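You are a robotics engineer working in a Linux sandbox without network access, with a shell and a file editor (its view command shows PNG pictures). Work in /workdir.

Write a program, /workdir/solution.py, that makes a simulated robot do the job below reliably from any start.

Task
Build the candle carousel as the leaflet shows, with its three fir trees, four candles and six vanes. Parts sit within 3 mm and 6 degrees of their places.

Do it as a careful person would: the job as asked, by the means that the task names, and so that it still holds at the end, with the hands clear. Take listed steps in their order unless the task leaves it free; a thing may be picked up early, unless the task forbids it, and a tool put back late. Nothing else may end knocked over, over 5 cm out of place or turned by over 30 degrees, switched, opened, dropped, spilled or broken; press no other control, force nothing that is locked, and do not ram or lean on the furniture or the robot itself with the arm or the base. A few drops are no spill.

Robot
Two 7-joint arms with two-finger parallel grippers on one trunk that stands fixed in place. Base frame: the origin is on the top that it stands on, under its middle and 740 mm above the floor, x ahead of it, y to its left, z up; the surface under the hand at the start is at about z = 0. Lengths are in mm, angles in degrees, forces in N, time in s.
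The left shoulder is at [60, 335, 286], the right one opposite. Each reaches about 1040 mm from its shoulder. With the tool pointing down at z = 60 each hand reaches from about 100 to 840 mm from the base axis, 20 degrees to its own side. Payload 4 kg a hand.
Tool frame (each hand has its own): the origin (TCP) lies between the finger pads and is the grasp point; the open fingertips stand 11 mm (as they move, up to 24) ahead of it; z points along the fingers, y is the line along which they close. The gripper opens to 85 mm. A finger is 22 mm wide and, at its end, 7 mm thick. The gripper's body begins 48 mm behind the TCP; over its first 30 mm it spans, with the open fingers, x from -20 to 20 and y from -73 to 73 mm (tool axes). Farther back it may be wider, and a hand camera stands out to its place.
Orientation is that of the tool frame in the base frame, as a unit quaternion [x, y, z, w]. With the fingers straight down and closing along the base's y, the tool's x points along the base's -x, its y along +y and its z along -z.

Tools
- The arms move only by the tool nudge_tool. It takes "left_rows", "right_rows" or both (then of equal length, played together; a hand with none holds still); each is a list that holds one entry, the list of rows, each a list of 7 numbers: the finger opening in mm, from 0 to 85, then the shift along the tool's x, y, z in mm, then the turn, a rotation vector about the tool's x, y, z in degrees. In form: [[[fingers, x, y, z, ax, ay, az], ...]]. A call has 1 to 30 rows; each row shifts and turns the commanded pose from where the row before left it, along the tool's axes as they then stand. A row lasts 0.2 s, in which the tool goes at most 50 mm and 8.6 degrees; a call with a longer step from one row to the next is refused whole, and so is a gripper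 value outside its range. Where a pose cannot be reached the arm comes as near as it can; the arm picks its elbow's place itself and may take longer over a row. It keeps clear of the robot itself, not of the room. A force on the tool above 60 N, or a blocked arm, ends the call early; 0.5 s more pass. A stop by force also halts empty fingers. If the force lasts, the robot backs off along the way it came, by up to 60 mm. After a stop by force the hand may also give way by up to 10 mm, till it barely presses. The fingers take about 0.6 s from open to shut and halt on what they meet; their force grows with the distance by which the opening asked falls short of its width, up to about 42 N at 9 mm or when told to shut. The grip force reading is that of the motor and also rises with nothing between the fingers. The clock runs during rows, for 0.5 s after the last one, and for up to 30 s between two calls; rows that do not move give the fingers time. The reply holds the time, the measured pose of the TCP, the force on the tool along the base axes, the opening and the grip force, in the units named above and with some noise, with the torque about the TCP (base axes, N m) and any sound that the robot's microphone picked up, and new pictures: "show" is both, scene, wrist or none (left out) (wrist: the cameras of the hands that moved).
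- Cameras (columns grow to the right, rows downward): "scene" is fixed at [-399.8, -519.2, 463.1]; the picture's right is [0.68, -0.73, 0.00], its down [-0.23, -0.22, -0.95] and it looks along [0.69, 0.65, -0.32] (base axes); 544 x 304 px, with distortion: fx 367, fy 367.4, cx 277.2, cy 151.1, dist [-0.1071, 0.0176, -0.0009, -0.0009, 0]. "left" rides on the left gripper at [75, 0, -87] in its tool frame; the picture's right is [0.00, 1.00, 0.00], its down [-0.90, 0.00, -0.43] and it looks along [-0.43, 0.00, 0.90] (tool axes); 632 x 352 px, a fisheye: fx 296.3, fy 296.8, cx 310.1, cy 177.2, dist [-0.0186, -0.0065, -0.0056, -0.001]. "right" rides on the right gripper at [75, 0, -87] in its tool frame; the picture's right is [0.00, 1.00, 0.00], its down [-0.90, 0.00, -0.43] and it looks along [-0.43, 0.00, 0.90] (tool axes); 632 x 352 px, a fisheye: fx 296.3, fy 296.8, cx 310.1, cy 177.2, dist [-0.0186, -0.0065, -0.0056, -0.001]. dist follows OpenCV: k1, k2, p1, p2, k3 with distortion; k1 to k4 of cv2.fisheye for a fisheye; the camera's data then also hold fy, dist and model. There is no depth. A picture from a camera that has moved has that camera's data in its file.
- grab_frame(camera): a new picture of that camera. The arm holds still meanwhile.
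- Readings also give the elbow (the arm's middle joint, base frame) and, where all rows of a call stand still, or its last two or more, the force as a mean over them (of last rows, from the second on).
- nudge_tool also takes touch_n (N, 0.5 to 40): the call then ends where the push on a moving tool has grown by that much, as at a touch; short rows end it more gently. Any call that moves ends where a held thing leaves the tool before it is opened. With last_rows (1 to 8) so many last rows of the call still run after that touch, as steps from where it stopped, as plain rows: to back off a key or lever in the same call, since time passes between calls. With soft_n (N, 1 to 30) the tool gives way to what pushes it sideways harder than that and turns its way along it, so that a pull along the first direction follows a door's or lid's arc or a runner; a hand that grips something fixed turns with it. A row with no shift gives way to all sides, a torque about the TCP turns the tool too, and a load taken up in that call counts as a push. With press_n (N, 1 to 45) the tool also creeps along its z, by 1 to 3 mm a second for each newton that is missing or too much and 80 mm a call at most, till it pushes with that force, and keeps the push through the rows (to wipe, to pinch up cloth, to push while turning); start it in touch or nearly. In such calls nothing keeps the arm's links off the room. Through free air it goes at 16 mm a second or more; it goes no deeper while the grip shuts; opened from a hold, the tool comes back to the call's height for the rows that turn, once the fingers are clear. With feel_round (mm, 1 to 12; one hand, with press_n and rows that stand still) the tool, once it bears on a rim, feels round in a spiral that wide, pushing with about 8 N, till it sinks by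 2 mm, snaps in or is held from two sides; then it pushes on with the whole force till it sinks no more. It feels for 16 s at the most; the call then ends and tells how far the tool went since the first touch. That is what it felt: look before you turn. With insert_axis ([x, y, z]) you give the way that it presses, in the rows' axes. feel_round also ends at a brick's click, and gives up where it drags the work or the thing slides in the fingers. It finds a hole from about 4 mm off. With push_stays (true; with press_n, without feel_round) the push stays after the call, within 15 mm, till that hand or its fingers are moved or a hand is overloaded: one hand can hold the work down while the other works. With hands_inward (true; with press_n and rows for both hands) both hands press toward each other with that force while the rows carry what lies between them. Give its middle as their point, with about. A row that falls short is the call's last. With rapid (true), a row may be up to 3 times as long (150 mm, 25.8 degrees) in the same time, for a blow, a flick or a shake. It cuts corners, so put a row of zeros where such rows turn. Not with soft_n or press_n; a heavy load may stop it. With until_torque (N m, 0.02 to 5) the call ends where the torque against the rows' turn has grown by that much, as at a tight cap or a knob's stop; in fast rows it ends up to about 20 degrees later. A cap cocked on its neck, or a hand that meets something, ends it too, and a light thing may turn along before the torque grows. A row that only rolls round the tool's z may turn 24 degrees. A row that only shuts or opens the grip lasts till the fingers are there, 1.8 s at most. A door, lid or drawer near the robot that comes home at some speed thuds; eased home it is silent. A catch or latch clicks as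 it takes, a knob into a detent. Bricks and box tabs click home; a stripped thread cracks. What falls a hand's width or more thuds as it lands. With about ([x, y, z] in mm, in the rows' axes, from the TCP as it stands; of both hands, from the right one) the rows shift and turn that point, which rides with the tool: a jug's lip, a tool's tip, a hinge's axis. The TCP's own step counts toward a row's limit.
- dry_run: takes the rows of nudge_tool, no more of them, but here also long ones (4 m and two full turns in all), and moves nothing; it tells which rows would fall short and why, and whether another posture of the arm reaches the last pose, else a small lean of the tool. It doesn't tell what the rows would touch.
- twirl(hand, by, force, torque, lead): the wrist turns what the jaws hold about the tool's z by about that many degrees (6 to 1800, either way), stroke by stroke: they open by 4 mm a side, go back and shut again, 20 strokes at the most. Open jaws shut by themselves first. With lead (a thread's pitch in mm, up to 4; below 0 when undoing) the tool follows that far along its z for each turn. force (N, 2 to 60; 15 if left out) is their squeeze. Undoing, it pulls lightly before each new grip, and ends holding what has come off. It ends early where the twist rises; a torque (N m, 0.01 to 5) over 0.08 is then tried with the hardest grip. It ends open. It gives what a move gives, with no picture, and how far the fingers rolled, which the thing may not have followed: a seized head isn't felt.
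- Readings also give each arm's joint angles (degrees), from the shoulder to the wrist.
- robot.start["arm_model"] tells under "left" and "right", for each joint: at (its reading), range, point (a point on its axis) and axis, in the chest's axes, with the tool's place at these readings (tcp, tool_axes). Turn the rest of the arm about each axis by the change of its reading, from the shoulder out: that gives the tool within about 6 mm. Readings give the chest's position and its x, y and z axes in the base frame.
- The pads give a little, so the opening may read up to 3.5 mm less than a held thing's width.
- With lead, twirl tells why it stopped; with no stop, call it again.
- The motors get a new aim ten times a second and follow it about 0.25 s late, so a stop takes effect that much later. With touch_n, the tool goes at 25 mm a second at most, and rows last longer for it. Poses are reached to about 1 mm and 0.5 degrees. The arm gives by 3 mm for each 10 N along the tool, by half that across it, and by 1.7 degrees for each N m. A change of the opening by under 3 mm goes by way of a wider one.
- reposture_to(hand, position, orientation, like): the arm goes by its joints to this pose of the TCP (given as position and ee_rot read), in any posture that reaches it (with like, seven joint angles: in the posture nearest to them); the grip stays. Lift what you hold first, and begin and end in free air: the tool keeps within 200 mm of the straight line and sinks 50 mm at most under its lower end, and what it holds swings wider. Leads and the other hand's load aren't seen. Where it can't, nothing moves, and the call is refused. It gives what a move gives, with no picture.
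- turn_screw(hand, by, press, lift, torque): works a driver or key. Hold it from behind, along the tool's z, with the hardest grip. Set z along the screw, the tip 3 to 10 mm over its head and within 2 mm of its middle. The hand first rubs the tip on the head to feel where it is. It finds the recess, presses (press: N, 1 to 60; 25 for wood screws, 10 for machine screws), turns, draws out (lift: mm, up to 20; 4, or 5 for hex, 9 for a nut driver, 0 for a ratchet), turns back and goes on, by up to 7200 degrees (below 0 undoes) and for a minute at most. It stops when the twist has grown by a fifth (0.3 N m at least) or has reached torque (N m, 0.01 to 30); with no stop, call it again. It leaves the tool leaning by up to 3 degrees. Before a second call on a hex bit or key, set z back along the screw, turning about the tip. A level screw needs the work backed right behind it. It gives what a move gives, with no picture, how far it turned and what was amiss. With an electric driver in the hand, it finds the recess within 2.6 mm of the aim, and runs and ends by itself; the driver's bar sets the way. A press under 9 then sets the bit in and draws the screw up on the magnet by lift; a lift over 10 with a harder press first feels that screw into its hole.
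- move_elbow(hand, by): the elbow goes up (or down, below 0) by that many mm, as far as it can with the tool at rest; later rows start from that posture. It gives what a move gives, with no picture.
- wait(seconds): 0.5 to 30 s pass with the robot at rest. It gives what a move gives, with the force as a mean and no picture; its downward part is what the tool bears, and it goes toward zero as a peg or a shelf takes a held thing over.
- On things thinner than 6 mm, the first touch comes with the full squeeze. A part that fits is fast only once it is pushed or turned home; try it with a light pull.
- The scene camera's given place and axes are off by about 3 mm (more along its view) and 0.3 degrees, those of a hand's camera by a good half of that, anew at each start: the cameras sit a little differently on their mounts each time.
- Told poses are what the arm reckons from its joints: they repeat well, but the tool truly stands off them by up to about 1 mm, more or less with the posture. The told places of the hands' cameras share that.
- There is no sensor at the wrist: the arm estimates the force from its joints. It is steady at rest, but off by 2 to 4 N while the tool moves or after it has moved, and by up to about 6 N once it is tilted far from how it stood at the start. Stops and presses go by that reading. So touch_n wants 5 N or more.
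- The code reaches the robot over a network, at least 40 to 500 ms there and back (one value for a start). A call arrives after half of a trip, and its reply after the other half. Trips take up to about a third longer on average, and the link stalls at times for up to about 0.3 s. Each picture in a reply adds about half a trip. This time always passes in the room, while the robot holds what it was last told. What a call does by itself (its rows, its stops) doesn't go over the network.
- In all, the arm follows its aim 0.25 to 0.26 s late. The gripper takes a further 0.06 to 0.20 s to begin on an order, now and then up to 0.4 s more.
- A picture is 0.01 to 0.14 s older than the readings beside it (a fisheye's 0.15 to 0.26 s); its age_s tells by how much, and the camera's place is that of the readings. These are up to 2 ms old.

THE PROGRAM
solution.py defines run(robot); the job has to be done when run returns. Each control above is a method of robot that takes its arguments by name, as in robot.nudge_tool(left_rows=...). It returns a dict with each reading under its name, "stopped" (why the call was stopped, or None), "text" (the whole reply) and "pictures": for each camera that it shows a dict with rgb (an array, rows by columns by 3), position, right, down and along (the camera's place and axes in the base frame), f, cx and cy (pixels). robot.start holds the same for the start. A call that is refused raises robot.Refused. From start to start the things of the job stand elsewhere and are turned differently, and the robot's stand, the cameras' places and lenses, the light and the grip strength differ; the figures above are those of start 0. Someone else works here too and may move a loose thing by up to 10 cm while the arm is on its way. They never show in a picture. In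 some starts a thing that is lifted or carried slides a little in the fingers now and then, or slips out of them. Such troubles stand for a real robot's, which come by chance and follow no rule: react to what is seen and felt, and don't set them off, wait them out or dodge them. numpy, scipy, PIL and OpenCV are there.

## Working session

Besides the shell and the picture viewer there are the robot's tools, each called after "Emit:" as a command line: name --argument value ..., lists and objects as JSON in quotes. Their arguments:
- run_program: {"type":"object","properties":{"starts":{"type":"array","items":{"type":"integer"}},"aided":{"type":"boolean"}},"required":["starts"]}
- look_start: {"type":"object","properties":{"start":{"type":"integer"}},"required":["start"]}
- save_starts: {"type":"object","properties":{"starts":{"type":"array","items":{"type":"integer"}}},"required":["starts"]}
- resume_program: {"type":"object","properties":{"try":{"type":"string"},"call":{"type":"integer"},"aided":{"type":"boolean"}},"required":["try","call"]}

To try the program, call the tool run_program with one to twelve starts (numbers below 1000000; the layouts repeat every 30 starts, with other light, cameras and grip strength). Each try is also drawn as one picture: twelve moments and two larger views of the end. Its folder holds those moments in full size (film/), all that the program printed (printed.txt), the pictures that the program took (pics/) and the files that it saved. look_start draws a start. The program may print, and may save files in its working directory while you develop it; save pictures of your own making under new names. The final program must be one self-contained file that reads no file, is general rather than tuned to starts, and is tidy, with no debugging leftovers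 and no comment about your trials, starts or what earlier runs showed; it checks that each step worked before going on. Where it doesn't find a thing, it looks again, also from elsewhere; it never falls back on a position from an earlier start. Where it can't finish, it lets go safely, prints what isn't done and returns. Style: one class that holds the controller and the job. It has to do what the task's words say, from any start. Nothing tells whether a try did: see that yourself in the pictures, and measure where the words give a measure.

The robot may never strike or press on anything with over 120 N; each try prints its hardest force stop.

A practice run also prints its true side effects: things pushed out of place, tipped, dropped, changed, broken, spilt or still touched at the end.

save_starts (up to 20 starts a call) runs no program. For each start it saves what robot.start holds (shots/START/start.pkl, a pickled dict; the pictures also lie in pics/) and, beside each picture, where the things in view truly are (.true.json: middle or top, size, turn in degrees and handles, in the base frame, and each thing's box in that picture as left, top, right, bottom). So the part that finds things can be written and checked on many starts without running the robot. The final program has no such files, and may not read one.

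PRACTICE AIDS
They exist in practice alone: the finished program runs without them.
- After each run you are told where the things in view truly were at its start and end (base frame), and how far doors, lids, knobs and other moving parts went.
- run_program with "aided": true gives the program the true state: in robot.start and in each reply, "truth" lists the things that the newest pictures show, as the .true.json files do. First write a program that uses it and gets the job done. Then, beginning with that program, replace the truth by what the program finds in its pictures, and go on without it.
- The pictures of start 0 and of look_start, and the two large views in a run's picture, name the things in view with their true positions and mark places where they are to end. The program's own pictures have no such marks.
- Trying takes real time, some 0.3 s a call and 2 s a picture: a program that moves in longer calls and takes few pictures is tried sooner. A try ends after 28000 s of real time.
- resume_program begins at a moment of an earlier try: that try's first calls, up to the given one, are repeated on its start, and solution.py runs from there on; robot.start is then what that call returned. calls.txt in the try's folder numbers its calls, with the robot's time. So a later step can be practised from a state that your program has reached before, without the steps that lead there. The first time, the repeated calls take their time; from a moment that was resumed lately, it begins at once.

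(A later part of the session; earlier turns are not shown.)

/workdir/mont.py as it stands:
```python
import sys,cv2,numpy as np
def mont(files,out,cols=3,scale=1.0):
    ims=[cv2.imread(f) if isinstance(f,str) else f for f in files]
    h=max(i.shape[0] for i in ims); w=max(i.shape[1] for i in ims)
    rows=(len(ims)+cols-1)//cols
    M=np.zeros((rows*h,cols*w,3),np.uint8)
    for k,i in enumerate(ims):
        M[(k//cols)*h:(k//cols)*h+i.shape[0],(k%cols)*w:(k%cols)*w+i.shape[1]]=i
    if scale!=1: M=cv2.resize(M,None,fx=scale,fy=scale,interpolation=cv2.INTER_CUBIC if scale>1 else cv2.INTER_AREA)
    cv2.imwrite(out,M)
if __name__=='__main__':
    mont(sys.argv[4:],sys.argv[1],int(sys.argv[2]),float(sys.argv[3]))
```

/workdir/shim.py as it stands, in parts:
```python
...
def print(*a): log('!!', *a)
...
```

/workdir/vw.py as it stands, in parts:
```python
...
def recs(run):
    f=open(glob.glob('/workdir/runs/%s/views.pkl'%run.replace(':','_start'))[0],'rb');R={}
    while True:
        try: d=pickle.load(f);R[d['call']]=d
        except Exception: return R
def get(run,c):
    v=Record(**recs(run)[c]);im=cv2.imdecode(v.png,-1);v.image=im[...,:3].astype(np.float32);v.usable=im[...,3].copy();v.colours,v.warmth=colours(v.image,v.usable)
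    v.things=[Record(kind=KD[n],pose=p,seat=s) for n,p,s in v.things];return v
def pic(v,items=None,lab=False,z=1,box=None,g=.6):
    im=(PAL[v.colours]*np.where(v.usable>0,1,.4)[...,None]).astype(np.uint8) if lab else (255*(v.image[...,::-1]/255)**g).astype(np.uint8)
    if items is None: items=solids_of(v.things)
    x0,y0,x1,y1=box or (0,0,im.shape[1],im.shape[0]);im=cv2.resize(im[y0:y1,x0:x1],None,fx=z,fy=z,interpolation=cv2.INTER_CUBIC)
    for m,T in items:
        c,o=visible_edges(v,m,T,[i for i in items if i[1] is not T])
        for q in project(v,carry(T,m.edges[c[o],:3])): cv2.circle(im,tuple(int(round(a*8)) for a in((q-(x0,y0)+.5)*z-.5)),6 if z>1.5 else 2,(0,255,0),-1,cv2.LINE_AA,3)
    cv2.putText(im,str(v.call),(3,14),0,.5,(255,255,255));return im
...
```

```bash
cd /workdir; for s in 0 5 9 16; do echo == $s; grep -E 'LOWERED|^!!|^END|noroute' runs/009_start$s/log.txt | cut -c1-150; done; ls runs/009_start0 runs/009_start0/film
```

```text
== 0
 LOWERED turntable height 2.8 calls 4 off [-0.2 -0.9]
 LOWERED tree height 0.6 calls 3 off [-0.5  0.5]
 LOWERED tree height 0.2 calls 3 off [-0.1  0.4]
 LOWERED tree height 0.6 calls 3 off [-0.  -0.7]
 LOWERED socket height 0.3 calls 3 off [-0.2  0.1]
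 LOWERED socket height 0.8 calls 3 off [-0.3  0.4]
!! the right hand did not get hold of the socket
 LOWERED socket height -0.1 calls 3 off [-0.2  0. ]
 LOWERED socket height 0.1 calls 3 off [0.8 0.3]
 LOWERED candle height -1.6 calls 6 off [1.  0.1]
 LOWERED candle height -1.5 calls 3 off [-0.   0.7]
 LOWERED candle height -1.6 calls 3 off [-0.2  0. ]
 LOWERED candle height -0.4 calls 3 off [0.2 0.6]
 LOWERED column height -0.9 calls 4 off [-0.4  0.1]
 LOWERED hub height -0.8 calls 3 off [-1.8 -0.9]
!! refused it found no way there; nothing moved [ 14.   17.6  -1.6 117.7 -61.8  48.9 -97.5] [  44.1   15.6    0.   140.5 -158.8   21.6 -137.1] [ -4.9 
 LOWERED vane height -0.8 calls 6 off [ 0.2 -0. ]
!! refused it found no way there; nothing moved [75.  64.3 -2.2 24.9  9.4 84.9 71.2] [ 21.5   8.3   0.  122.4 -70.   24.7 -86.6] [  1.7 -14.9   1.   6
!! refused it found no way there; nothing moved [75.  64.3 -2.2 24.9  9.4 84.9 71.2] [ 48.1  36.1  -1.1  74.  -30.6  54.6  -8.3] [  1.7 -14.9   1.   6
!! refused it found no way there; nothing moved [  6.2  46.3  -1.2  69.7 -41.1  87.5 -88.3] [  4.3  51.2   0.   82.9 -47.6  84.8 145.6] [  16.2   28.4
 LOWERED vane height 0.4 calls 3 off [ 0.6 -1. ]
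 noroute left [-15.8  18.1   0.8 139.1   1.7  40.7 -70.5] [ 22.5  44.7   0.  104.8 -78.8  41.4 -44.6] [(13, -15), (16, -11), (17, -38), (18, -21), (19
!! refused it found no way there; nothing moved [ 22.   39.9  -3.9 103.2 -70.9  38.9 -54.9] [ 19.1  -3.7   0.   97.5  -0.2  86.6 133.4] [-16.7  33.9  
 LOWERED vane height -0.7 calls 3 off [ 0.6 -0.7]
 LOWERED vane height -0.3 calls 6 off [0.5 0.9]
!! refused it found no way there; nothing moved [ -57.4   19.9    4.6  131.8  -11.1   37.  -145.6] [  7.2   6.6   0.  102.8 -47.8  71.5  98.8] [-18.1 
!! refused it found no way there; nothing moved [ 28.6  47.7  -1.5  98.9 -79.3  37.3 -49.8] [17.3  3.5  0.  90.5 -0.2 86.2 77. ] [-17.   33.9   1.  10
 LOWERED vane height 0.1 calls 6 off [ 0.7 -1. ]
 LOWERED vane height -0.1 calls 3 off [0.3 0.2]
END 1268 s sim, 1326 s real, 601 calls
== 5
 LOWERED turntable height 0.6 calls 4 off [0.3 0.6]
 LOWERED tree height 0.3 calls 3 off [-0.5 -0.4]
 LOWERED tree height 0.8 calls 3 off [-1.   0.1]
 LOWERED tree height 0.4 calls 3 off [-0.1  0.5]
 LOWERED socket height 0.3 calls 3 off [0.3 0.1]
 LOWERED socket height 0.2 calls 3 off [-0.2  0.4]
 LOWERED socket height 0.1 calls 3 off [0. 0.]
 LOWERED socket height 0.7 calls 3 off [0.1 0.5]
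 LOWERED candle height -0.8 calls 3 off [0.1 0.3]
 LOWERED candle height 5.1 calls 12 off [-0.5  0.1]
 LOWERED candle height -0.7 calls 3 off [ 0.3 -0.1]
 LOWERED candle height -1.6 calls 3 off [ 0.7 -0.2]
 LOWERED column height -0.6 calls 4 off [0.4 0.4]
 LOWERED hub height -0.0 calls 3 off [0.5 0.6]
 LOWERED vane height -1.2 calls 3 off [ 0.3 -0.1]
 LOWERED vane height 1.1 calls 3 off [0.4 0.3]
 LOWERED vane height -1.0 calls 3 off [ 0.7 -0.6]
 LOWERED vane height -0.1 calls 3 off [0.7 0.2]
!! refused it found no way there; nothing moved [ 11.2  36.7  -3.  108.2 -66.2  45.9 -50.9] [-11.2  -1.8   0.  103.4  -1.1  77.9  46.7] [  2.8  26.   
 LOWERED vane height -0.1 calls 3 off [ 0.1 -0.3]
!! refused it found no way there; nothing moved [  8.4  39.1  -3.5 106.1 -50.5  40.2 -21.2] [ -6.5   9.7   0.   70.5   0.1  99.9 161.8] [ 20.3  28.   
 LOWERED vane height -0.8 calls 3 off [0.6 0. ]
END 1133 s sim, 1075 s real, 512 calls
== 9
 LOWERED turntable height -2.6 calls 4 off [0.2 0.5]
 LOWERED tree height 0.2 calls 3 off [ 0.2 -0.3]
 LOWERED tree height 0.2 calls 3 off [-0.8  0.3]
 LOWERED tree height 0.9 calls 3 off [-0.4 -0. ]
 LOWERED socket height -0.9 calls 3 off [-0.   0.5]
 LOWERED socket height 0.9 calls 3 off [ 0.2 -0.3]
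 LOWERED socket height 0.5 calls 3 off [0.3 0.2]
 LOWERED socket height 0.4 calls 3 off [0.1 0.3]
 LOWERED candle height -1.7 calls 3 off [-0.1  0.2]
 LOWERED candle height -1.3 calls 3 off [0.7 0.3]
 LOWERED candle height -1.1 calls 3 off [0. 0.]
 LOWERED candle height -1.4 calls 3 off [0.1 0.8]
 LOWERED column height -1.2 calls 4 off [-0.3  0.5]
 LOWERED hub height 0.0 calls 3 off [-0.6 -0.5]
 LOWERED vane height -0.0 calls 6 off [ 0.4 -0.5]
!! refused it found no way there; nothing moved [  36.9   22.6   32.6  131.   -16.5   22.5 -144.2] [  7.1  37.    0.  110.  -66.5  50.5 -44.4] [  0.6 
 LOWERED vane height 0.6 calls 3 off [-0.2 -0.8]
 LOWERED vane height 0.2 calls 3 off [0.4 0.2]
 LOWERED vane height -0.4 calls 3 off [ 0.6 -0.4]
!! the left hand met something on its way to the vane
 LOWERED vane height -0.2 calls 3 off [0.2 0.2]
!! the left hand met something on its way to the vane
!! the left hand met something on its way to the vane
 LOWERED vane height -1.0 calls 3 off [0.8 0.6]
END 1103 s sim, 1010 s real, 502 calls
== 16
 LOWERED turntable height 0.3 calls 4 off [0.5 0.5]
 LOWERED tree height -0.1 calls 3 off [-0.1  0.4]
 LOWERED tree height -1.1 calls 3 off [ 1.1 -0.3]
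 LOWERED tree height 3.4 calls 2 off [ 0.2 -0.4]
 LOWERED socket height 0.0 calls 3 off [0.1 0.1]
 LOWERED socket height 0.4 calls 3 off [-0.3  0.4]
 LOWERED socket height -0.5 calls 3 off [0.2 0.6]
 LOWERED socket height 0.5 calls 3 off [0.8 0.1]
 LOWERED candle height -1.8 calls 3 off [0.6 0.1]
 LOWERED candle height -1.1 calls 3 off [0.4 0. ]
 LOWERED candle height -1.4 calls 3 off [0.3 0.1]
 LOWERED candle height -1.3 calls 3 off [0.4 0.2]
!! the column left the left hand
!! the column left the left hand
!! the left hand did not get to its goal: stopped (left hand): the held thing left the tool; the commanded pose is now the measured one
 LOWERED column height -1.7 calls 4 off [-0.4  0.3]
 LOWERED hub height -0.1 calls 3 off [0.3 0.3]
 LOWERED vane height -1.2 calls 24 off [ 0.5 -1.2]
 LOWERED vane height -0.4 calls 6 off [-0.  -0.7]
!! refused it found no way there; nothing moved [ 11.   43.7  -3.6 110.7 -75.7  41.5 -36.8] [ 14.6  -6.5   0.  120.9   0.3  65.1 143.5] [  1.3  32.2  
 LOWERED vane height -0.4 calls 3 off [ 0.6 -0.7]
 LOWERED vane height -0.4 calls 3 off [ 0.1 -0.1]
 LOWERED vane height -0.1 calls 3 off [0.1 0.9]
!! refused it found no way there; nothing moved [ -56.5   15.4    5.9  123.6   -6.8   50.1 -140.3] [ 13.9  43.7   0.  109.2 -76.   45.  141.3] [  1.5 
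 LOWERED vane height -0.6 calls 6 off [ 1. -0.]
END 1120 s sim, 1091 s real, 547 calls
runs/009_start0:
calls.txt
film
film.png
log.txt
pics
printed.txt
solution.py
views.pkl

runs/009_start0/film:
00_0s.png
01_63s.png
02_107s.png
03_160s.png
04_224s.png
05_312s.png
06_401s.png
07_560s.png
08_774s.png
09_958s.png
10_1120s.png
11_1268s.png
```

View /workdir/runs/009_start0/film.png

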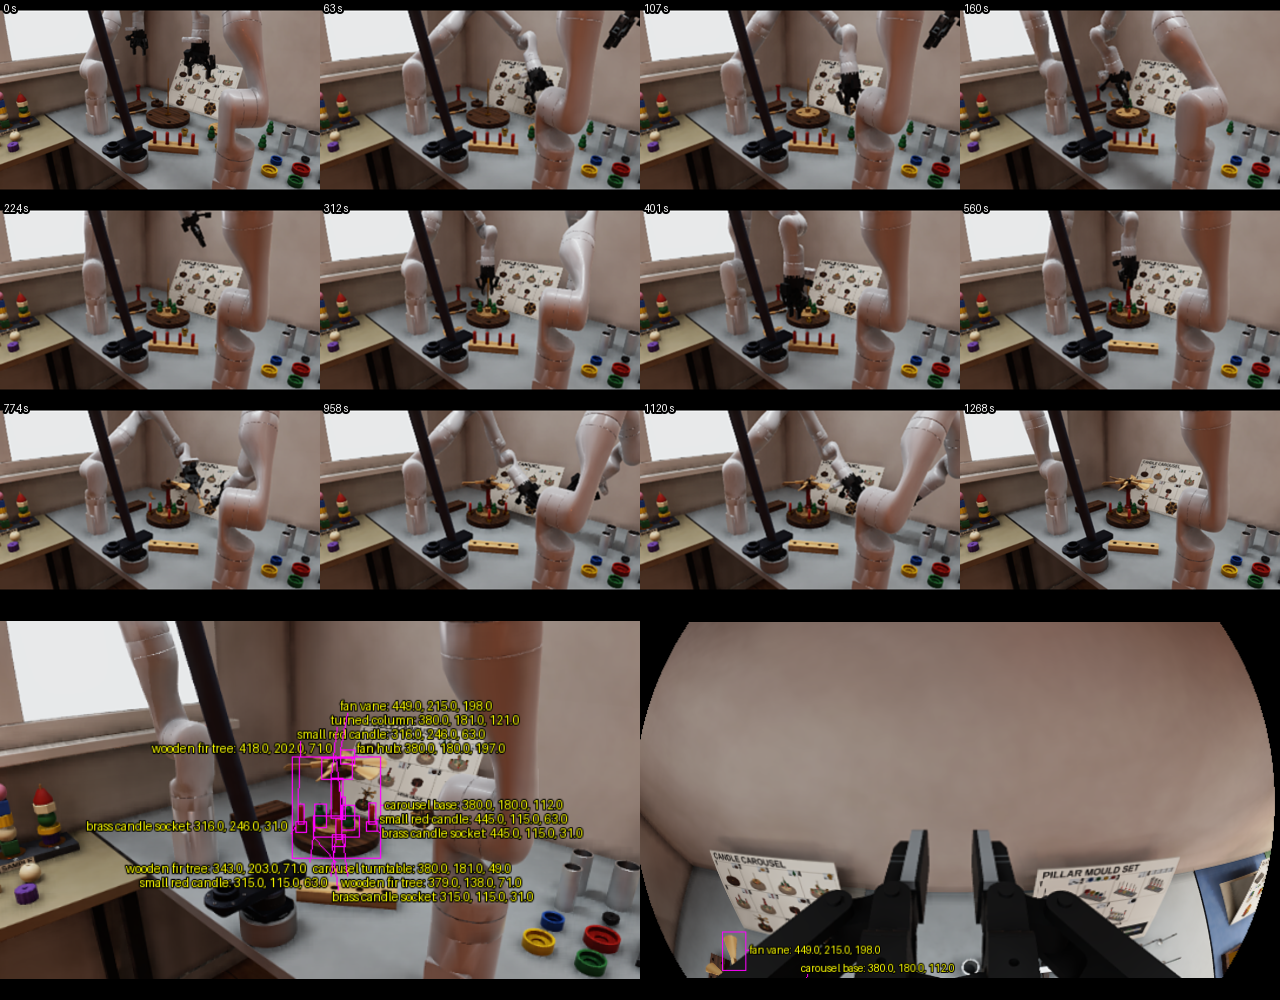

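```bash
cd /workdir && grep -B14 -A14 'did not get hold' runs/009_start0/log.txt | cut -c1-190; echo; grep -B12 -A40 -m1 'column left the' runs/009_start16/log.txt | cut -c1-190; cat vw.py
```

```text
  c127 281s l gl  [444.7 244.5  56.9] err [ 0.5  0.  -0.1] F [-0.9 -1.3  0.2] gap 37.7  
  c128 283s l gl  [444.7 244.5  86.9] err [-0.2  0.1 -0.1] F [-0.5 -1.1 -0.2] gap 37.7  
  c129 look l
 locate socket merit 0.97 [445.4 244.8  17.1] [119.5   0.    0. ] d [0.6 0.1 0.7] [0. 0. 0.]
  c130 285s l gl  [444.7 244.5 128.9] err [0.4 0.5 0. ] F [-1.3 -0.6 -1.5] gap 38.1  
PICK socket [ 369.  -194.7   -0.3] right grip 0 [ 369.  -194.7   40.7] [ 60.   0. 180.] cost 0.4 cpu 1.2
  c131 289s r rep  [ 369.  -194.7  110.7] err [-0.4  0.4  0.3] F [ 1.  -0.2  0.5] gap 35.1  dq 2
  c132 290s r gl  [ 369.  -194.7  110.7] err [-0.2  0.5  0.3] F [1.1 0.  0.2] gap 48.1  
  c133 look r
 locate socket merit 0.66 [ 369.6 -194.     0.1] [ 0.  0. -0.] d [0.6 0.7 0.4] [-0.  0.  0.]
  c134 292s r gl  [ 369.6 -194.   111.1] err [-0.1  0.3  0.1] F [0.7 0.5 0.3] gap 48.1  
  c135 296s r gl {'touch_n': 9} [ 369.6 -194.    41.1] err [ 0.   0.  -0.2] F [ 1.2 -0.7  0.9] gap 48.1  
  c136 298s r gl  [ 369.6 -194.    41.1] err [ 0.   0.  -0.4] F [ 1.1 -0.6  1.2] gap 0.0  
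  c137 299s r gl  [ 369.6 -194.    41.1] err [ 0.1  0.  -0.4] F [ 1.1 -1.2  1.3] gap 48.5  
!! the right hand did not get hold of the socket
  c138 300s r gl  [ 369.6 -194.   111.1] err [-0.1  0.5 -0.6] F [ 0.2  0.  -0.3] gap 48.5  
PICK socket [ 619.9 -165.1   -1. ] right grip 0 [ 619.9 -165.1   40. ] [   0.   -0. -180.] cost 0.2 cpu 1.1
  c139 305s r rep  [ 619.9 -165.1  110. ] err [ 0.3 -0.2 -0.1] F [-1.3 -0.5  0.3] gap 48.5  dq 1
  c140 look r
 locate socket merit 0.70 [ 619.1 -164.1   -0.6] [-0. -0. -0.] d [-0.8  1.   0.5] [-0.  0. -0.]
  c141 307s r gl  [ 619.1 -164.1  110.4] err [ 0.3 -0.3 -0.5] F [ 0.  -1.  -0.1] gap 48.5  
  c142 311s r gl {'touch_n': 9} [ 619.1 -164.1   40.4] err [-0.3  0.3 -0.8] F [-0.4 -0.7  0.5] gap 48.5  
  c143 312s r gl  [ 619.1 -164.1   40.4] err [-0.2  0.2 -0.4] F [-0.1 -0.4  0.5] gap 29.2  
  c144 314s r gl  [ 619.1 -164.1  110.4] err [-0.3 -0.3 -0.4] F [0.6 0.1 0. ] gap 29.2  
  c145 look r
 grip socket merit 0.92 at [ 0.5 -0.1 40.1] d [ 0.5 -0.1 -0.9] [ 0.  -0.3  0. ]
PUT socket right [314.6 116.   56.5] [-150.5   -0.3  180. ] cost 2.6
  c146 319s l rep  [484.4 330.  732.3] err [ 0.4 -0.4  0.5] F [-1.  -1.4  0.2] gap 38.1  dq 0
  c147 321s r rep  [ 523.3 -192.5  110.4] err [-0.4  0.1  0.6] F [-0.5 -0.8  0.8] gap 29.2  dq 0

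  c238 look l
 locate candle merit 0.81 [189.9 321.1  23.8] [-3.9  0.   0. ] d [-0.  -0.5 -0.8] [-0.  0.  0.]
  c239 522s l gl  [195.  321.3 174.1] err [-0.3 -0.2  0.2] F [ 0.3 -0.3 -1.9] gap 23.5  
PICK column [480.2 609.6  -1. ] left grip 0 [480.2 609.6 121. ] [  30.   -0. -180.] cost 0.0 cpu 0.1
  c240 525s l rep  [480.2 609.6 201. ] err [-0.1  0.4  0.2] F [ 0.7 -0.5 -1. ] gap 23.5  dq 2
  c241 526s l gl  [480.2 609.6 201. ] err [-0.2  0.2 -0.1] F [ 1.3  0.  -0.3] gap 50.4  
  c242 look l
 locate column merit 0.82 [480.  608.1  -0.9] [-0. -0.  0.] d [-0.2 -1.5  0.1] [ 0. -0. -0.]
  c243 528s l gl  [480.  608.1 201.1] err [-0.  -0.  -0.3] F [ 0.6  1.2 -1.3] gap 50.4  
  c244 532s l gl {'touch_n': 9} [480.  608.1 121.1] err [-0.2 -0.   0. ] F [-1.   0.2  0.7] gap 50.4  
  c245 534s l gl  [480.  608.1 121.1] err [-0.2 -0.   0.2] F [-0.4  0.3  0.4] gap 31.9  
  c246 536s l gl  [480.  608.1 201.1] err [-0.1 -0.   0.6] F [ 2.2  1.3 -2.2] gap 0.0 stopped in rowthe held thing left the tool; th 
!! the column left the left hand
PICK column [480.  608.1  -0.9] left grip 0 [480.  608.1 121.1] [ -30.    0. -180.] cost 0.0 cpu 0.1
  c247 540s l rep  [480.  608.1 201.1] err [ 0.1 -0.2  0.2] F [ 0.1  1.3 -0.6] gap 0.0  dq 1
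  c248 541s l gl  [480.  608.1 201.1] err [ 0.2 -0.3  0.1] F [ 0.1  1.  -0.7] gap 49.6  
  c249 look l
 locate column merit 0.74 [477.3 612.5  -0.3] [-0. -0.  0.] d [-2.7  4.3  0.6] [-0. -0.  0.]
  c250 543s l gl  [477.3 612.5 201.7] err [ 0.1 -0.1  0.1] F [ 1.   0.7 -0.8] gap 49.6  
  c251 547s l gl {'touch_n': 9} [477.3 612.5 121.7] err [ 0.2 -0.1  0. ] F [0.9 0.2 0.9] gap 49.6  
  c252 548s l gl  [477.3 612.5 121.7] err [ 0.2 -0.1  0. ] F [1.  0.7 1. ] gap 29.7  
  c253 550s l gl  [477.3 612.5 201.7] err [-0.4 -0.2 -0.3] F [ 1.5  0.9 -1.3] gap 9.5  
!! the column left the left hand
PICK column [477.3 612.5  -0.3] left grip 0 [477.3 612.5 121.7] [ -90.    0. -180.] cost 0.0 cpu 0.1
  c254 551s l rep  [477.3 612.5 201.7] err [-0.2 -0.3 -0.2] F [-0.5  0.5 -1.3] gap 0.0 stopped (left thing left the tool; the command dq 60
!! the left hand did not get to its goal: stopped (left hand): the held thing left the tool; the commanded pose is now the measured one
PICK column [477.3 612.5  -0.3] left grip 0 [477.3 612.5 121.7] [ 90.  -0. 180.] cost 0.0 cpu 0.1
  c255 558s l rep  [477.3 612.5 201.7] err [-0.1 -0.2 -0.6] F [ 0.   1.1 -1.2] gap 0.0  dq 2
  c256 559s l gl  [477.3 612.5 201.7] err [-0.1 -0.1 -0.7] F [ 0.2  0.7 -1. ] gap 50.4  
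  c257 look l
 locate column merit 0.82 [476.6 614.3  -0.3] [-0. -0.  0.] d [-0.8  1.9  0.1] [0. 0. 0.]
  c258 561s l gl  [476.6 614.3 201.7] err [0.1 0.5 0.7] F [ 0.7 -0.2 -1.2] gap 50.4  
  c259 565s l gl {'touch_n': 9} [476.6 614.3 121.7] err [-0.1 -0.1 -0.2] F [1.2 0.5 0.6] gap 50.4  
  c260 566s l gl  [476.6 614.3 121.7] err [-0.2 -0.2 -0.1] F [1.6 0.5 0. ] gap 31.6  
  c261 568s l gl  [476.6 614.3 201.7] err [-0.1  0.1  0.5] F [ 0.1  1.1 -3. ] gap 31.6  
  c262 look l
 grip column merit 0.80 at [ -0.3  -0.1 122.5] d [-0.3 -0.1  0.5] [ 0.1  0.  -0.1]
PUT column left [249.6 251.5 188.3] [ 86.    0.  179.9] cost 1.0
  c263 573s l rep  [248.5 235.6 405.8] err [-0.5 -0.2 -0.2] F [ 2.3  1.1 -1.9] gap 31.6  dq 2
  c264 look l
 grip column merit 0.70 at [ -0.4  -0.1 122.9] d [-0.1  0.   0.4] [-0.1  0.2  0. ]
 locate base merit 0.60 [249.3 252.5  -0.9] [-2.1  0.   0. ] d [-0.3  1.3 -0.2] [-0.  -0.   1.8]
  c265 575s l gl  [249.3 253.5 350.1] err [-0.4  0.4  0.4] F [ 0.2 -0.4 -0.9] gap 31.6  
  c266 577s l gl {'touch_n': 7} [249.3 253.5 339.1] err [0.2 0.1 0.2] F [0.1 0.9 0.5] gap 31.6  
  c267 584s l gl {'touch_n': 9} [249.3 253.5 193.3] err [ 0.2 -1.5 -0.7] F [ 1.8 -3.5  1.4] gap 31.6  
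  c268 585s l gl {'touch_n': 9} [249.3 253.5 183.6] err [0.3 0.4 3.3] F [ 0.3 -1.6 -0.4] gap 30.0 stopped in rowthe force on the tool changed by 
 LOWERED column height -1.7 calls 4 off [-0.4  0.3]
  c269 587s l gl  [249.4 253.  186.8] err [-0.4  1.5  0.2] F [ 0.5  0.3 -1.4] gap 41.7  
  c270 588s l gl  [249.4 253.  216.8] err [-0.1  1.3  0.7] F [ 0.9  1.2 -2.6] gap 42.0  
  c271 look l
 locate column merit 0.86 [248.8 252.1  66.2] [-2.1  0.   0. ] d [-0.4 -0.5  0.6] [-0.  0.  0.]
  c272 592s l gl  [249.4 253.  404.3] err [-0.5  1.4 -0.2] F [ 0.5  1.2 -2.4] gap 42.0  
PICK hub [558.5 602.3  -0.7] left grip 0 [558.5 602.3  48.3] [  85.3   -0.  -180. ] cost 0.1 cpu 0.1
import pickle,glob,sys
for _f in sorted(glob.glob('/workdir/src/[a-z]_*.py')): exec(open(_f).read())
from mont import mont
np.set_printoptions(suppress=True,linewidth=200,precision=2)
KD={k.name:k for k in KINDS+[LEAFLET]}
PAL=np.array([(170,170,170),(0,200,0),(0,0,255),(0,255,255),(90,160,230),(40,50,100),(255,120,0)],np.uint8)
def P(T): return '%s %s' % (T[:3, 3].round(1), Rotation.from_matrix(T[:3, :3]).as_euler('ZYX', degrees=True).round(1))
@lru_cache(None)
def recs(run):
    f=open(glob.glob('/workdir/runs/%s/views.pkl'%run.replace(':','_start'))[0],'rb');R={}
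    while True:
        try: d=pickle.load(f);R[d['call']]=d
        except Exception: return R
def get(run,c):
    v=Record(**recs(run)[c]);im=cv2.imdecode(v.png,-1);v.image=im[...,:3].astype(np.float32);v.usable=im[...,3].copy();v.colours,v.warmth=colours(v.image,v.usable)
    v.things=[Record(kind=KD[n],pose=p,seat=s) for n,p,s in v.things];return v
def pic(v,items=None,lab=False,z=1,box=None,g=.6):
    im=(PAL[v.colours]*np.where(v.usable>0,1,.4)[...,None]).astype(np.uint8) if lab else (255*(v.image[...,::-1]/255)**g).astype(np.uint8)
    if items is None: items=solids_of(v.things)
    x0,y0,x1,y1=box or (0,0,im.shape[1],im.shape[0]);im=cv2.resize(im[y0:y1,x0:x1],None,fx=z,fy=z,interpolation=cv2.INTER_CUBIC)
    for m,T in items:
        c,o=visible_edges(v,m,T,[i for i in items if i[1] is not T])
        for q in project(v,carry(T,m.edges[c[o],:3])): cv2.circle(im,tuple(int(round(a*8)) for a in((q-(x0,y0)+.5)*z-.5)),6 if z>1.5 else 2,(0,255,0),-1,cv2.LINE_AA,3)
    cv2.putText(im,str(v.call),(3,14),0,.5,(255,255,255));return im
if __name__=='__main__':
    ims=[];mode='';
    for a in sys.argv[1:]:
        if ':' in a: run=a
        elif a[0]=='-': mode=a
        else: ims.append(pic(get(run,int(a)),[] if 'r' in mode or 'l' in mode else None,'l' in mode,*((2,(158,110,474,286)) if 'z' in mode else ())))
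    mont(ims,'/workdir/v/a.png',min(3,len(ims)))
```

```bash
cd /workdir && grep -A40 'c147 321s' runs/009_start0/log.txt | grep -E 'PICK|locate|look' | cut -c1-190; python3 - <<'E'
from vw import *
R=recs('009:0')
for c in sorted(R):
    if 125<c<170:
        print(c,[(t['name'][:14],np.round(t.get('middle'))) for t in (R[c]['truth'] or []) if 'socket' in t['name'] and t['middle'][1]<-100] )
t=R[133]['truth']; print(len(t), t[0])
print(max(len(R[c]['truth'] or []) for c in R))
E
grep -B12 -A8 'met something' runs/009_start9/log.txt | cut -c1-190
```

```text
  c149 look r
 locate base merit 0.83 [379.8 180.7   0.7] [-0.4 -0.  -0. ] d [0.3 0.5 0.3] [ 0.  -0.   0.1]
  c155 look r
 locate socket merit 0.91 [313.6 115.6  17. ] [-150.4   -0.     0. ] d [-0.4 -0.2  0.3] [-0.  0.  0.]
PICK socket [ 369.6 -194.     0.1] right grip 0 [ 369.6 -194.    41.1] [ 150.    0. -180.] cost 0.3 cpu 1.1
  c159 look r
 locate socket merit 0.70 [ 418.6 -127.7   -0. ] [ 0. -0. -0.] d [49.1 66.3 -0.1] [ 0. -0.  0.]
PICK socket [ 418.6 -127.7   -0. ] left grip 0 [ 418.6 -127.7   41. ] [ -30.   -0. -180.] cost 1.0 cpu 1.0
  c163 look l
 locate socket merit 0.69 [ 417.2 -127.5    0.4] [ 0. -0. -0.] d [-1.4  0.2  0.4] [-0.  0. -0.]
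  c168 look l
  c172 look l
 locate base merit 0.76 [379.7 180.5   0.7] [-0.2 -0.  -0. ] d [-0.1 -0.2  0. ] [ 0.  -0.   0.1]
  c407 899s l gl  [313.8 120.2 224.9] err [ 0.2  0.3 -0.1] F [-0.6 -0.8  3. ] gap 21.8  
  c408 900s l gl  [313.8 120.2 254.9] err [-0.2  0.2 -0.3] F [ 1.1 -0.8  1.5] gap 21.8  
  c409 look l
 locate vane merit 0.89 [302.7 114.9 180.6] [23.6  0.   0. ] d [-1.  -0.9 -1.9] [ 0.   0.  -0.8]
  c410 903s l gl  [313.8 120.2 300.4] err [-0.4 -0.   0.5] F [-0.5 -1.   0.3] gap 21.8  
PICK vane [277.  465.2   4.7] left grip 160 [278.7 466.   28.8] [-89.1  -8.  174.9] cost 2.3 cpu 0.3
  c411 907s l rep  [278.7 466.   98.8] err [-0.  -0.5 -0.4] F [-0.5 -3.3  1.5] gap 21.8  dq 1
  c412 909s l gl  [278.7 466.   98.8] err [ 0.1 -0.6 -0.3] F [-0.8 -2.9  2.1] gap 21.8  
  c413 look l
 locate vane merit 0.90 [279.4 465.1   4.5] [179.7  -5.1 -82. ] d [ 2.5 -0.  -0.1] [-0.   0.4 -0.1]
  c414 911s l gl  [281.2 465.9  98.7] err [-0.1  0.1 -0.2] F [-1.4 -1.2  2.8] gap 21.8  
  c415 915s l gl {'touch_n': 9} [281.2 465.9  28.7] err [-0.9 -0.6  5.7] F [-0.1 -2.5  3.7] gap 21.8 stopped in row the force on the tool changed b 
!! the left hand met something on its way to the vane
  c416 916s l gl  [281.2 465.9 104.4] err [-0.8 -0.3  0. ] F [ 0.  -2.5  1.6] gap 21.8  
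PICK vane [539.4 526.3   3.5] left grip 42 [516.1 513.7  28.7] [-15.9   5.1 172. ] cost 2.2 cpu 0.1
  c417 922s l rep  [423.4 476.3  98.7] err [0.  0.3 0.2] F [-2.8 -2.4  2.6] gap 21.8  dq 1
  c418 924s l rep  [516.1 513.7  98.7] err [-0.4  0.  -0.4] F [-0.2 -3.8  2.2] gap 21.8  dq 1
  c419 925s l gl  [516.1 513.7  98.7] err [ 0.2 -0.4 -0. ] F [-0.5 -2.9  2.5] gap 26.1  
  c420 look l
 locate vane merit 0.82 [541.  525.    3.8] [163.7  -5.1 -82. ] d [ 1.6 -1.2  0.4] [-0.   0.4 -0.1]
  c421 927s l gl  [517.6 512.6  98.7] err [-0.7 -0.2  0.2] F [-0.6 -1.   2.2] gap 26.1  
--
  c457 1002s l gl  [245.5 128.4 255.4] err [-0.2  0.   0. ] F [-2.  -1.2  0. ] gap 21.8  
  c458 look l
 locate vane merit 0.88 [256.  120.4 181.1] [143.5  -0.    0. ] d [ 0.8 -0.7 -1.4] [ 0.   0.  -0.3]
  c459 1005s l gl  [245.5 128.4 300.9] err [ 0.  -0.6 -0.3] F [-2.5 -2.1  1.6] gap 21.8  
PICK vane [279.4 465.1   4.5] left grip 156 [281.2 465.9  28.7] [  90.5    8.  -174.9] cost 2.6 cpu 0.3
  c460 1010s l rep  [281.2 465.9 148.7] err [ 0.1 -0.   0.1] F [-0.4 -3.1  4.2] gap 21.8  dq 0
  c461 1012s l rep  [281.2 465.9  98.7] err [-0.   0.1  0. ] F [ 0.6 -0.6  3.1] gap 21.8  dq 0
  c462 1013s l gl  [281.2 465.9  98.7] err [-0. -0.  0.] F [ 0.8 -2.1  2.8] gap 21.8  
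  c463 look l
 locate vane merit 0.81 [279.2 465.2   4.3] [179.7  -5.1 -82. ] d [-0.2  0.1 -0.2] [ 0. -0.  0.]
  c464 1015s l gl  [281.  466.   98.4] err [ 0.2 -0.1  0.3] F [ 0.9 -2.3  2.9] gap 21.8  
  c465 1019s l gl {'touch_n': 9} [281.  466.   28.4] err [-0.3 -0.8  5.8] F [-0.7 -0.6  4.3] gap 21.8 stopped in row the force on the tool changed b 
!! the left hand met something on its way to the vane
  c466 1020s l gl  [281.  466.  104.2] err [-0.5 -0.4  0.7] F [ 0.1 -3.1  0.4] gap 21.8  
PICK vane [279.2 465.2   4.3] left grip 156 [281.  466.   28.4] [  90.5    8.  -174.9] cost 2.7 cpu 0.3
  c467 1022s l rep  [281.  466.   98.4] err [0.3 0.2 0.3] F [-1.6 -3.5  2.8] gap 21.8  dq 1
  c468 look l
 locate vane merit 0.79 [279.  465.2   4.5] [179.7  -5.1 -82. ] d [-0.2 -0.   0.2] [-0.   0.1 -0. ]
  c469 1024s l gl  [280.8 466.   98.6] err [0.4 0.2 0. ] F [-1.2 -3.7  3.1] gap 21.8  
  c470 1027s l gl {'touch_n': 9} [280.8 466.   28.6] err [-0.6 -1.   5.9] F [ 0.2 -3.2  4.1] gap 21.8 stopped in row the force on the tool changed b 
!! the left hand met something on its way to the vane
  c471 1029s l gl  [280.8 466.  104.5] err [-0.5 -0.6  0.5] F [-0.5 -1.  -2.3] gap 21.8  
PICK vane [279.  465.2   4.5] left grip 160 [280.8 466.   28.6] [-89.6  -8.  174.9] cost 2.4 cpu 0.4
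  c472 1039s l rep  [280.8 466.   98.6] err [ 0.2 -0.2 -0.1] F [-1.4 -0.3  2. ] gap 21.8  dq 0
  c473 look l
 locate vane merit 0.89 [279.3 465.3   4.2] [179.9  -5.1 -82. ] d [ 0.4  0.1 -0.3] [ 0.  -0.2  0. ]
  c474 1041s l gl  [281.1 466.1  98.3] err [-0.1 -0.3  0.3] F [-1.  -0.3  2. ] gap 21.8  
  c475 1045s l gl {'touch_n': 9} [281.1 466.1  28.3] err [-0.1 -0.2  0.1] F [-0.3 -1.4  2.1] gap 21.8  
  c476 1046s l gl  [281.1 466.1  28.3] err [-0.4 -0.4 -0.2] F [-0.1 -2.7  3.1] gap 8.2  Traceback (most recent call last):
  File "<stdin>", line 5, in <module>
KeyError: 'middle'
```

```bash
cd /workdir && python3 - <<'E'
from vw import *
R=recs('009:9')
t=R[413]['truth']; print(len(t)); 
for x in t: print(x)
print(max(len(R[c]['truth'] or []) for c in R))
ims=[pic(get('009:9',c),None,False,2,(158,110,474,286)) for c in (413,463)]+[pic(get('009:9',c),[],False,2,(158,110,474,286)) for c in (413,463)]
mont(ims,'v/a.png',2)
E
```

```text
16
{'name': 'carousel base', 'centre': [279.0, 105.0, 112.0], 'size': [230.0, 230.0, 224.0], 'yaw': 88.0, 'tilt': 0, 'foot_top_z': [0.0, 224.0]}
{'name': 'carousel turntable', 'centre': [279.0, 105.0, 49.0], 'size': [124.0, 124.0, 34.0], 'yaw': 117.0, 'tilt': 0, 'foot_top_z': [32.0, 66.0]}
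{'name': 'wooden fir tree', 'centre': [255.0, 69.0, 71.0], 'size': [32.0, 32.0, 69.0], 'yaw': 143.0, 'tilt': 0, 'foot_top_z': [36.0, 105.0]}
{'name': 'wooden fir tree', 'centre': [259.0, 143.0, 71.0], 'size': [32.0, 32.0, 69.0], 'yaw': 32.0, 'tilt': 0, 'foot_top_z': [36.0, 105.0]}
{'name': 'wooden fir tree', 'centre': [322.0, 102.0, 71.0], 'size': [32.0, 32.0, 69.0], 'yaw': -154.0, 'tilt': 0, 'foot_top_z': [36.0, 105.0]}
{'name': 'brass candle socket', 'centre': [346.0, 168.0, 31.0], 'size': [30.0, 30.0, 30.0], 'yaw': 88.0, 'tilt': 0, 'foot_top_z': [16.0, 46.0]}
{'name': 'small red candle', 'centre': [342.0, 39.0, 63.0], 'size': [14.0, 14.0, 77.0], 'yaw': -98.0, 'tilt': 0, 'foot_top_z': [24.0, 101.0]}
{'name': 'brass candle socket', 'centre': [342.0, 38.0, 31.0], 'size': [30.0, 30.0, 30.0], 'yaw': 54.0, 'tilt': 0, 'foot_top_z': [16.0, 46.0]}
{'name': 'small red candle', 'centre': [212.0, 41.0, 63.0], 'size': [14.0, 14.0, 77.0], 'yaw': -8.0, 'tilt': 0, 'foot_top_z': [24.0, 101.0]}
{'name': 'brass candle socket', 'centre': [212.0, 42.0, 31.0], 'size': [30.0, 30.0, 30.0], 'yaw': -167.0, 'tilt': 0, 'foot_top_z': [16.0, 46.0]}
{'name': 'small red candle', 'centre': [346.0, 168.0, 63.0], 'size': [14.0, 14.0, 77.0], 'yaw': -68.0, 'tilt': 0, 'foot_top_z': [24.0, 101.0]}
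{'name': 'small red candle', 'centre': [215.0, 173.0, 63.0], 'size': [14.0, 14.0, 77.0], 'yaw': -8.0, 'tilt': 0, 'foot_top_z': [24.0, 101.0]}
{'name': 'turned column', 'centre': [278.0, 105.0, 121.0], 'size': [32.0, 32.0, 110.0], 'yaw': -31.0, 'tilt': 0, 'foot_top_z': [66.0, 176.0]}
{'name': 'fan hub', 'centre': [278.0, 105.0, 197.0], 'size': [78.0, 78.0, 42.0], 'yaw': -96.0, 'tilt': 0, 'foot_top_z': [176.0, 218.0]}
{'name': 'fan vane', 'centre': [230.0, 450.0, 11.0], 'size': [110.0, 34.0, 35.0], 'yaw': 180.0, 'tilt': 82, 'foot_top_z': [-13.0, 35.0]}
{'name': 'fan vane', 'centre': [287.0, 182.0, 198.0], 'size': [110.0, 34.0, 35.0], 'yaw': 84.0, 'tilt': 2, 'foot_top_z': [179.0, 218.0]}
16
```

View /workdir/v/a.png

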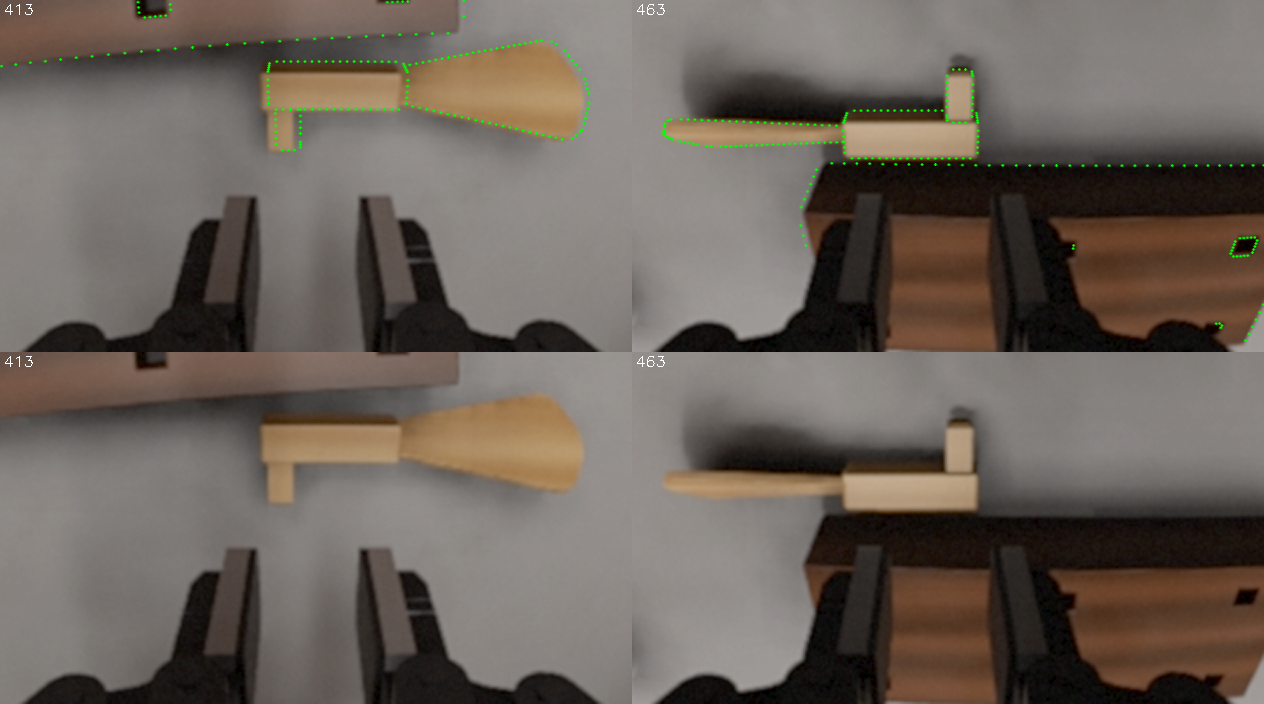

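```bash
cd /workdir && sed -n '244,256p' runs/009_start16/calls.txt | cut -c1-300; python3 - <<'E'
from vw import *
R=recs('009:16')
for c in (242,249,257): print([x for x in R[c]['truth'] if 'column' in x['name']])
E
grep -B3 -A14 'height 5.1' runs/009_start5/log.txt | cut -c1-170 | head -8;  grep -B18 'height 5.1' runs/009_start5/log.txt | cut -c1-170; grep -B30 'calls 24' runs/009_start16/log.txt | cut -c1-170 | head -16
```

```text
244 532.3 s nudge_tool
245 533.6 s nudge_tool
246 535.6 s nudge_tool
247 539.5 s reposture_to
248 540.9 s nudge_tool
249 541.7 s nudge_tool
250 542.7 s nudge_tool
251 546.8 s nudge_tool
252 548.2 s nudge_tool
253 549.8 s nudge_tool
254 550.8 s reposture_to
255 557.7 s reposture_to
256 559.3 s nudge_tool
[{'name': 'turned column', 'centre': [480.0, 608.0, 55.0], 'size': [32.0, 32.0, 110.0], 'yaw': -103.0, 'tilt': 0, 'foot_top_z': [0.0, 110.0]}]
[{'name': 'turned column', 'centre': [477.0, 612.0, 55.0], 'size': [32.0, 32.0, 110.0], 'yaw': -95.0, 'tilt': 0, 'foot_top_z': [0.0, 110.0]}]
[{'name': 'turned column', 'centre': [477.0, 614.0, 55.0], 'size': [32.0, 32.0, 110.0], 'yaw': -97.0, 'tilt': 0, 'foot_top_z': [0.0, 110.0]}]
  c202 445s l gl  [468.6 412.1 115.9] err [ 0.1 -0.  -0.8] F [-0.4  0.9  1.3] gap 13.6  
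  c203 447s l gl {'touch_n': 7} [468.6 412.1 104.9] err [ 0.2  0.7 -0. ] F [1.1 2.8 4.7] gap 13.6  
  c204 449s l gl {'touch_n': 9} [468.6 412.1  85.4] err [-0.2  0.8 10.1] F [0.4 2.  2.1] gap 13.6 stopped in rowthe force on the tool changed by 
 LOWERED candle height 5.1 calls 12 off [-0.5  0.1]
  c205 451s l gl  [468.6 412.1  95.5] err [-0.6  0.2  0. ] F [0.1 1.7 1.2] gap 23.5  
  c206 452s l gl  [468.6 412.1 125.5] err [0.3 0.4 0.3] F [-1.6  1.   0.4] gap 23.5  
  c207 look l
 locate candle merit 0.84 [465.8 410.1  25.6] [83.5  0.  -0. ] d [-0.3 -0.9  0.5] [ 0. -0. -0.]
PUT candle left [470.9 413.2  94.2] [  53.6   18.8 -179.9] cost 0.2
  c190 429s l rep  [255.2 369.5 275.7] err [ 0.3 -0.2 -0.6] F [-1.4  0.7  1.4] gap 13.6  dq 9
  c191 431s l rep  [470.9 413.2 165.7] err [ 0.5 -0.3  0.3] F [-1.4  1.6  1.4] gap 13.6  dq 1
  c192 look l
 grip candle merit 0.81 at [20.8 -0.4 61.9] d [ 2.8 -0.4 -5.3] [-0.1  2.   0.1]
 locate socket merit 0.91 [466.1 411.   16.6] [143.5   0.   -0. ] d [-2.   1.4  0.3] [0. 0. 0.]
  c193 434s l gl  [468.  412.6 115.9] err [-0.2 -0.4  1.5] F [-0.9  0.6  3.6] gap 13.6  
  c194 436s l gl {'touch_n': 7} [468.  412.6 104.9] err [-0.1 -0.9 12.5] F [-1.2  1.8  1.8] gap 13.6 stopped in rowthe force on the tool changed by 
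  c195 437s l gl  [468.  412.6 121.4] err [ 0.2 -0.1 -0.4] F [-0.3  1.4 -1.2] gap 13.6  
  c196 438s l gl  [467.6 412.  115.9] err [ 0.3 -0.1  1.2] F [0.2 1.  4.2] gap 13.6  
  c197 439s l gl {'touch_n': 7} [467.6 412.  104.9] err [ 0.7 -0.1 12.3] F [-0.2  1.   3.1] gap 13.6 stopped in rowthe force on the tool changed by 
  c198 440s l gl  [467.6 412.  121.2] err [ 0.1 -0.4 -0.2] F [0.1 1.2 0.8] gap 13.6  
  c199 441s l gl  [468.4 413.1 115.9] err [-0.4 -0.6  1.2] F [-0.7  0.   6.6] gap 13.6  
  c200 443s l gl {'touch_n': 7} [468.4 413.1 104.9] err [ 0.3 -0.5 12.4] F [-0.5  1.2  1.3] gap 13.6 stopped in rowthe force on the tool changed by 
  c201 444s l gl  [468.4 413.1 121.3] err [-0.3  0.1 -0.5] F [-0.9  1.  -0.2] gap 13.6  
  c202 445s l gl  [468.6 412.1 115.9] err [ 0.1 -0.  -0.8] F [-0.4  0.9  1.3] gap 13.6  
  c203 447s l gl {'touch_n': 7} [468.6 412.1 104.9] err [ 0.2  0.7 -0. ] F [1.1 2.8 4.7] gap 13.6  
  c204 449s l gl {'touch_n': 9} [468.6 412.1  85.4] err [-0.2  0.8 10.1] F [0.4 2.  2.1] gap 13.6 stopped in rowthe force on the tool changed by 
 LOWERED candle height 5.1 calls 12 off [-0.5  0.1]
PUT vane left [245.2 211.7 224. ] [ 82.7   0.4 179.9] cost 2.6
  c321 682s l rep  [400.   73.1 134.9] err [-0.1  0.3  0.1] F [ 0.8 -0.5 -0.2] gap 12.0  dq 1
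  c322 688s l rep  [244.2 203.8 264.5] err [ 0.1  0.  -0.4] F [ 0.5 -0.9 -1.7] gap 12.0  dq 2
  c323 look l
 grip vane merit 0.82 at [12.4 -0.1 41.5] d [ 0.3 -0.   0. ] [ 0.1 -1.2  0.1]
 locate hub merit 0.93 [249.9 251.5 176.1] [-96.5   0.   -0. ] d [0.1 0.3 0.2] [-0.  -0.   0.1]
  c324 690s l gl  [245.2 210.7 243.4] err [-0.4  0.3 -0.4] F [0.7 0.  0.9] gap 12.0  
  c325 692s l gl {'touch_n': 7} [245.2 210.7 232.4] err [-0.1 -0.3  5.2] F [ 0.4 -0.3 -1.4] gap 12.0 stopped in rowthe force on the tool changed by 
  c326 692s l gl  [245.2 210.7 241.6] err [-0.1 -0.4 -0.2] F [ 1.5  0.4 -1.8] gap 12.0  
  c327 693s l gl  [245.1 210.  243.4] err [-0.1  0.3 -0.3] F [ 1.9  0.6 -2.1] gap 12.0  
  c328 696s l gl {'touch_n': 7} [245.1 210.  232.4] err [-0.  -0.1  4.8] F [-0.3  0.1  0.3] gap 12.0 stopped in rowthe force on the tool changed by 
  c329 696s l gl  [245.1 210.  241.2] err [ 0.3 -0.3  0.1] F [-0.1  0.6 -1.7] gap 12.0  
  c330 697s l gl  [245.3 211.4 243.4] err [-0.1 -0.2 -0.3] F [ 0.3  0.5 -1.7] gap 12.0  
  c331 699s l gl {'touch_n': 7} [245.3 211.4 232.4] err [-0.2 -0.1  6.5] F [-0.4  0.6  0.7] gap 12.0 stopped in rowthe force on the tool changed by 
  c332 700s l gl  [245.3 211.4 242.9] err [ 0.2  0.9 -0.9] F [ 0.6  1.1 -1. ] gap 12.0  
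  c333 701s l gl  [245.9 210.6 243.4] err [-0.1  0.5 -0.3] F [ 0.6  1.3 -1.1] gap 12.0  
```

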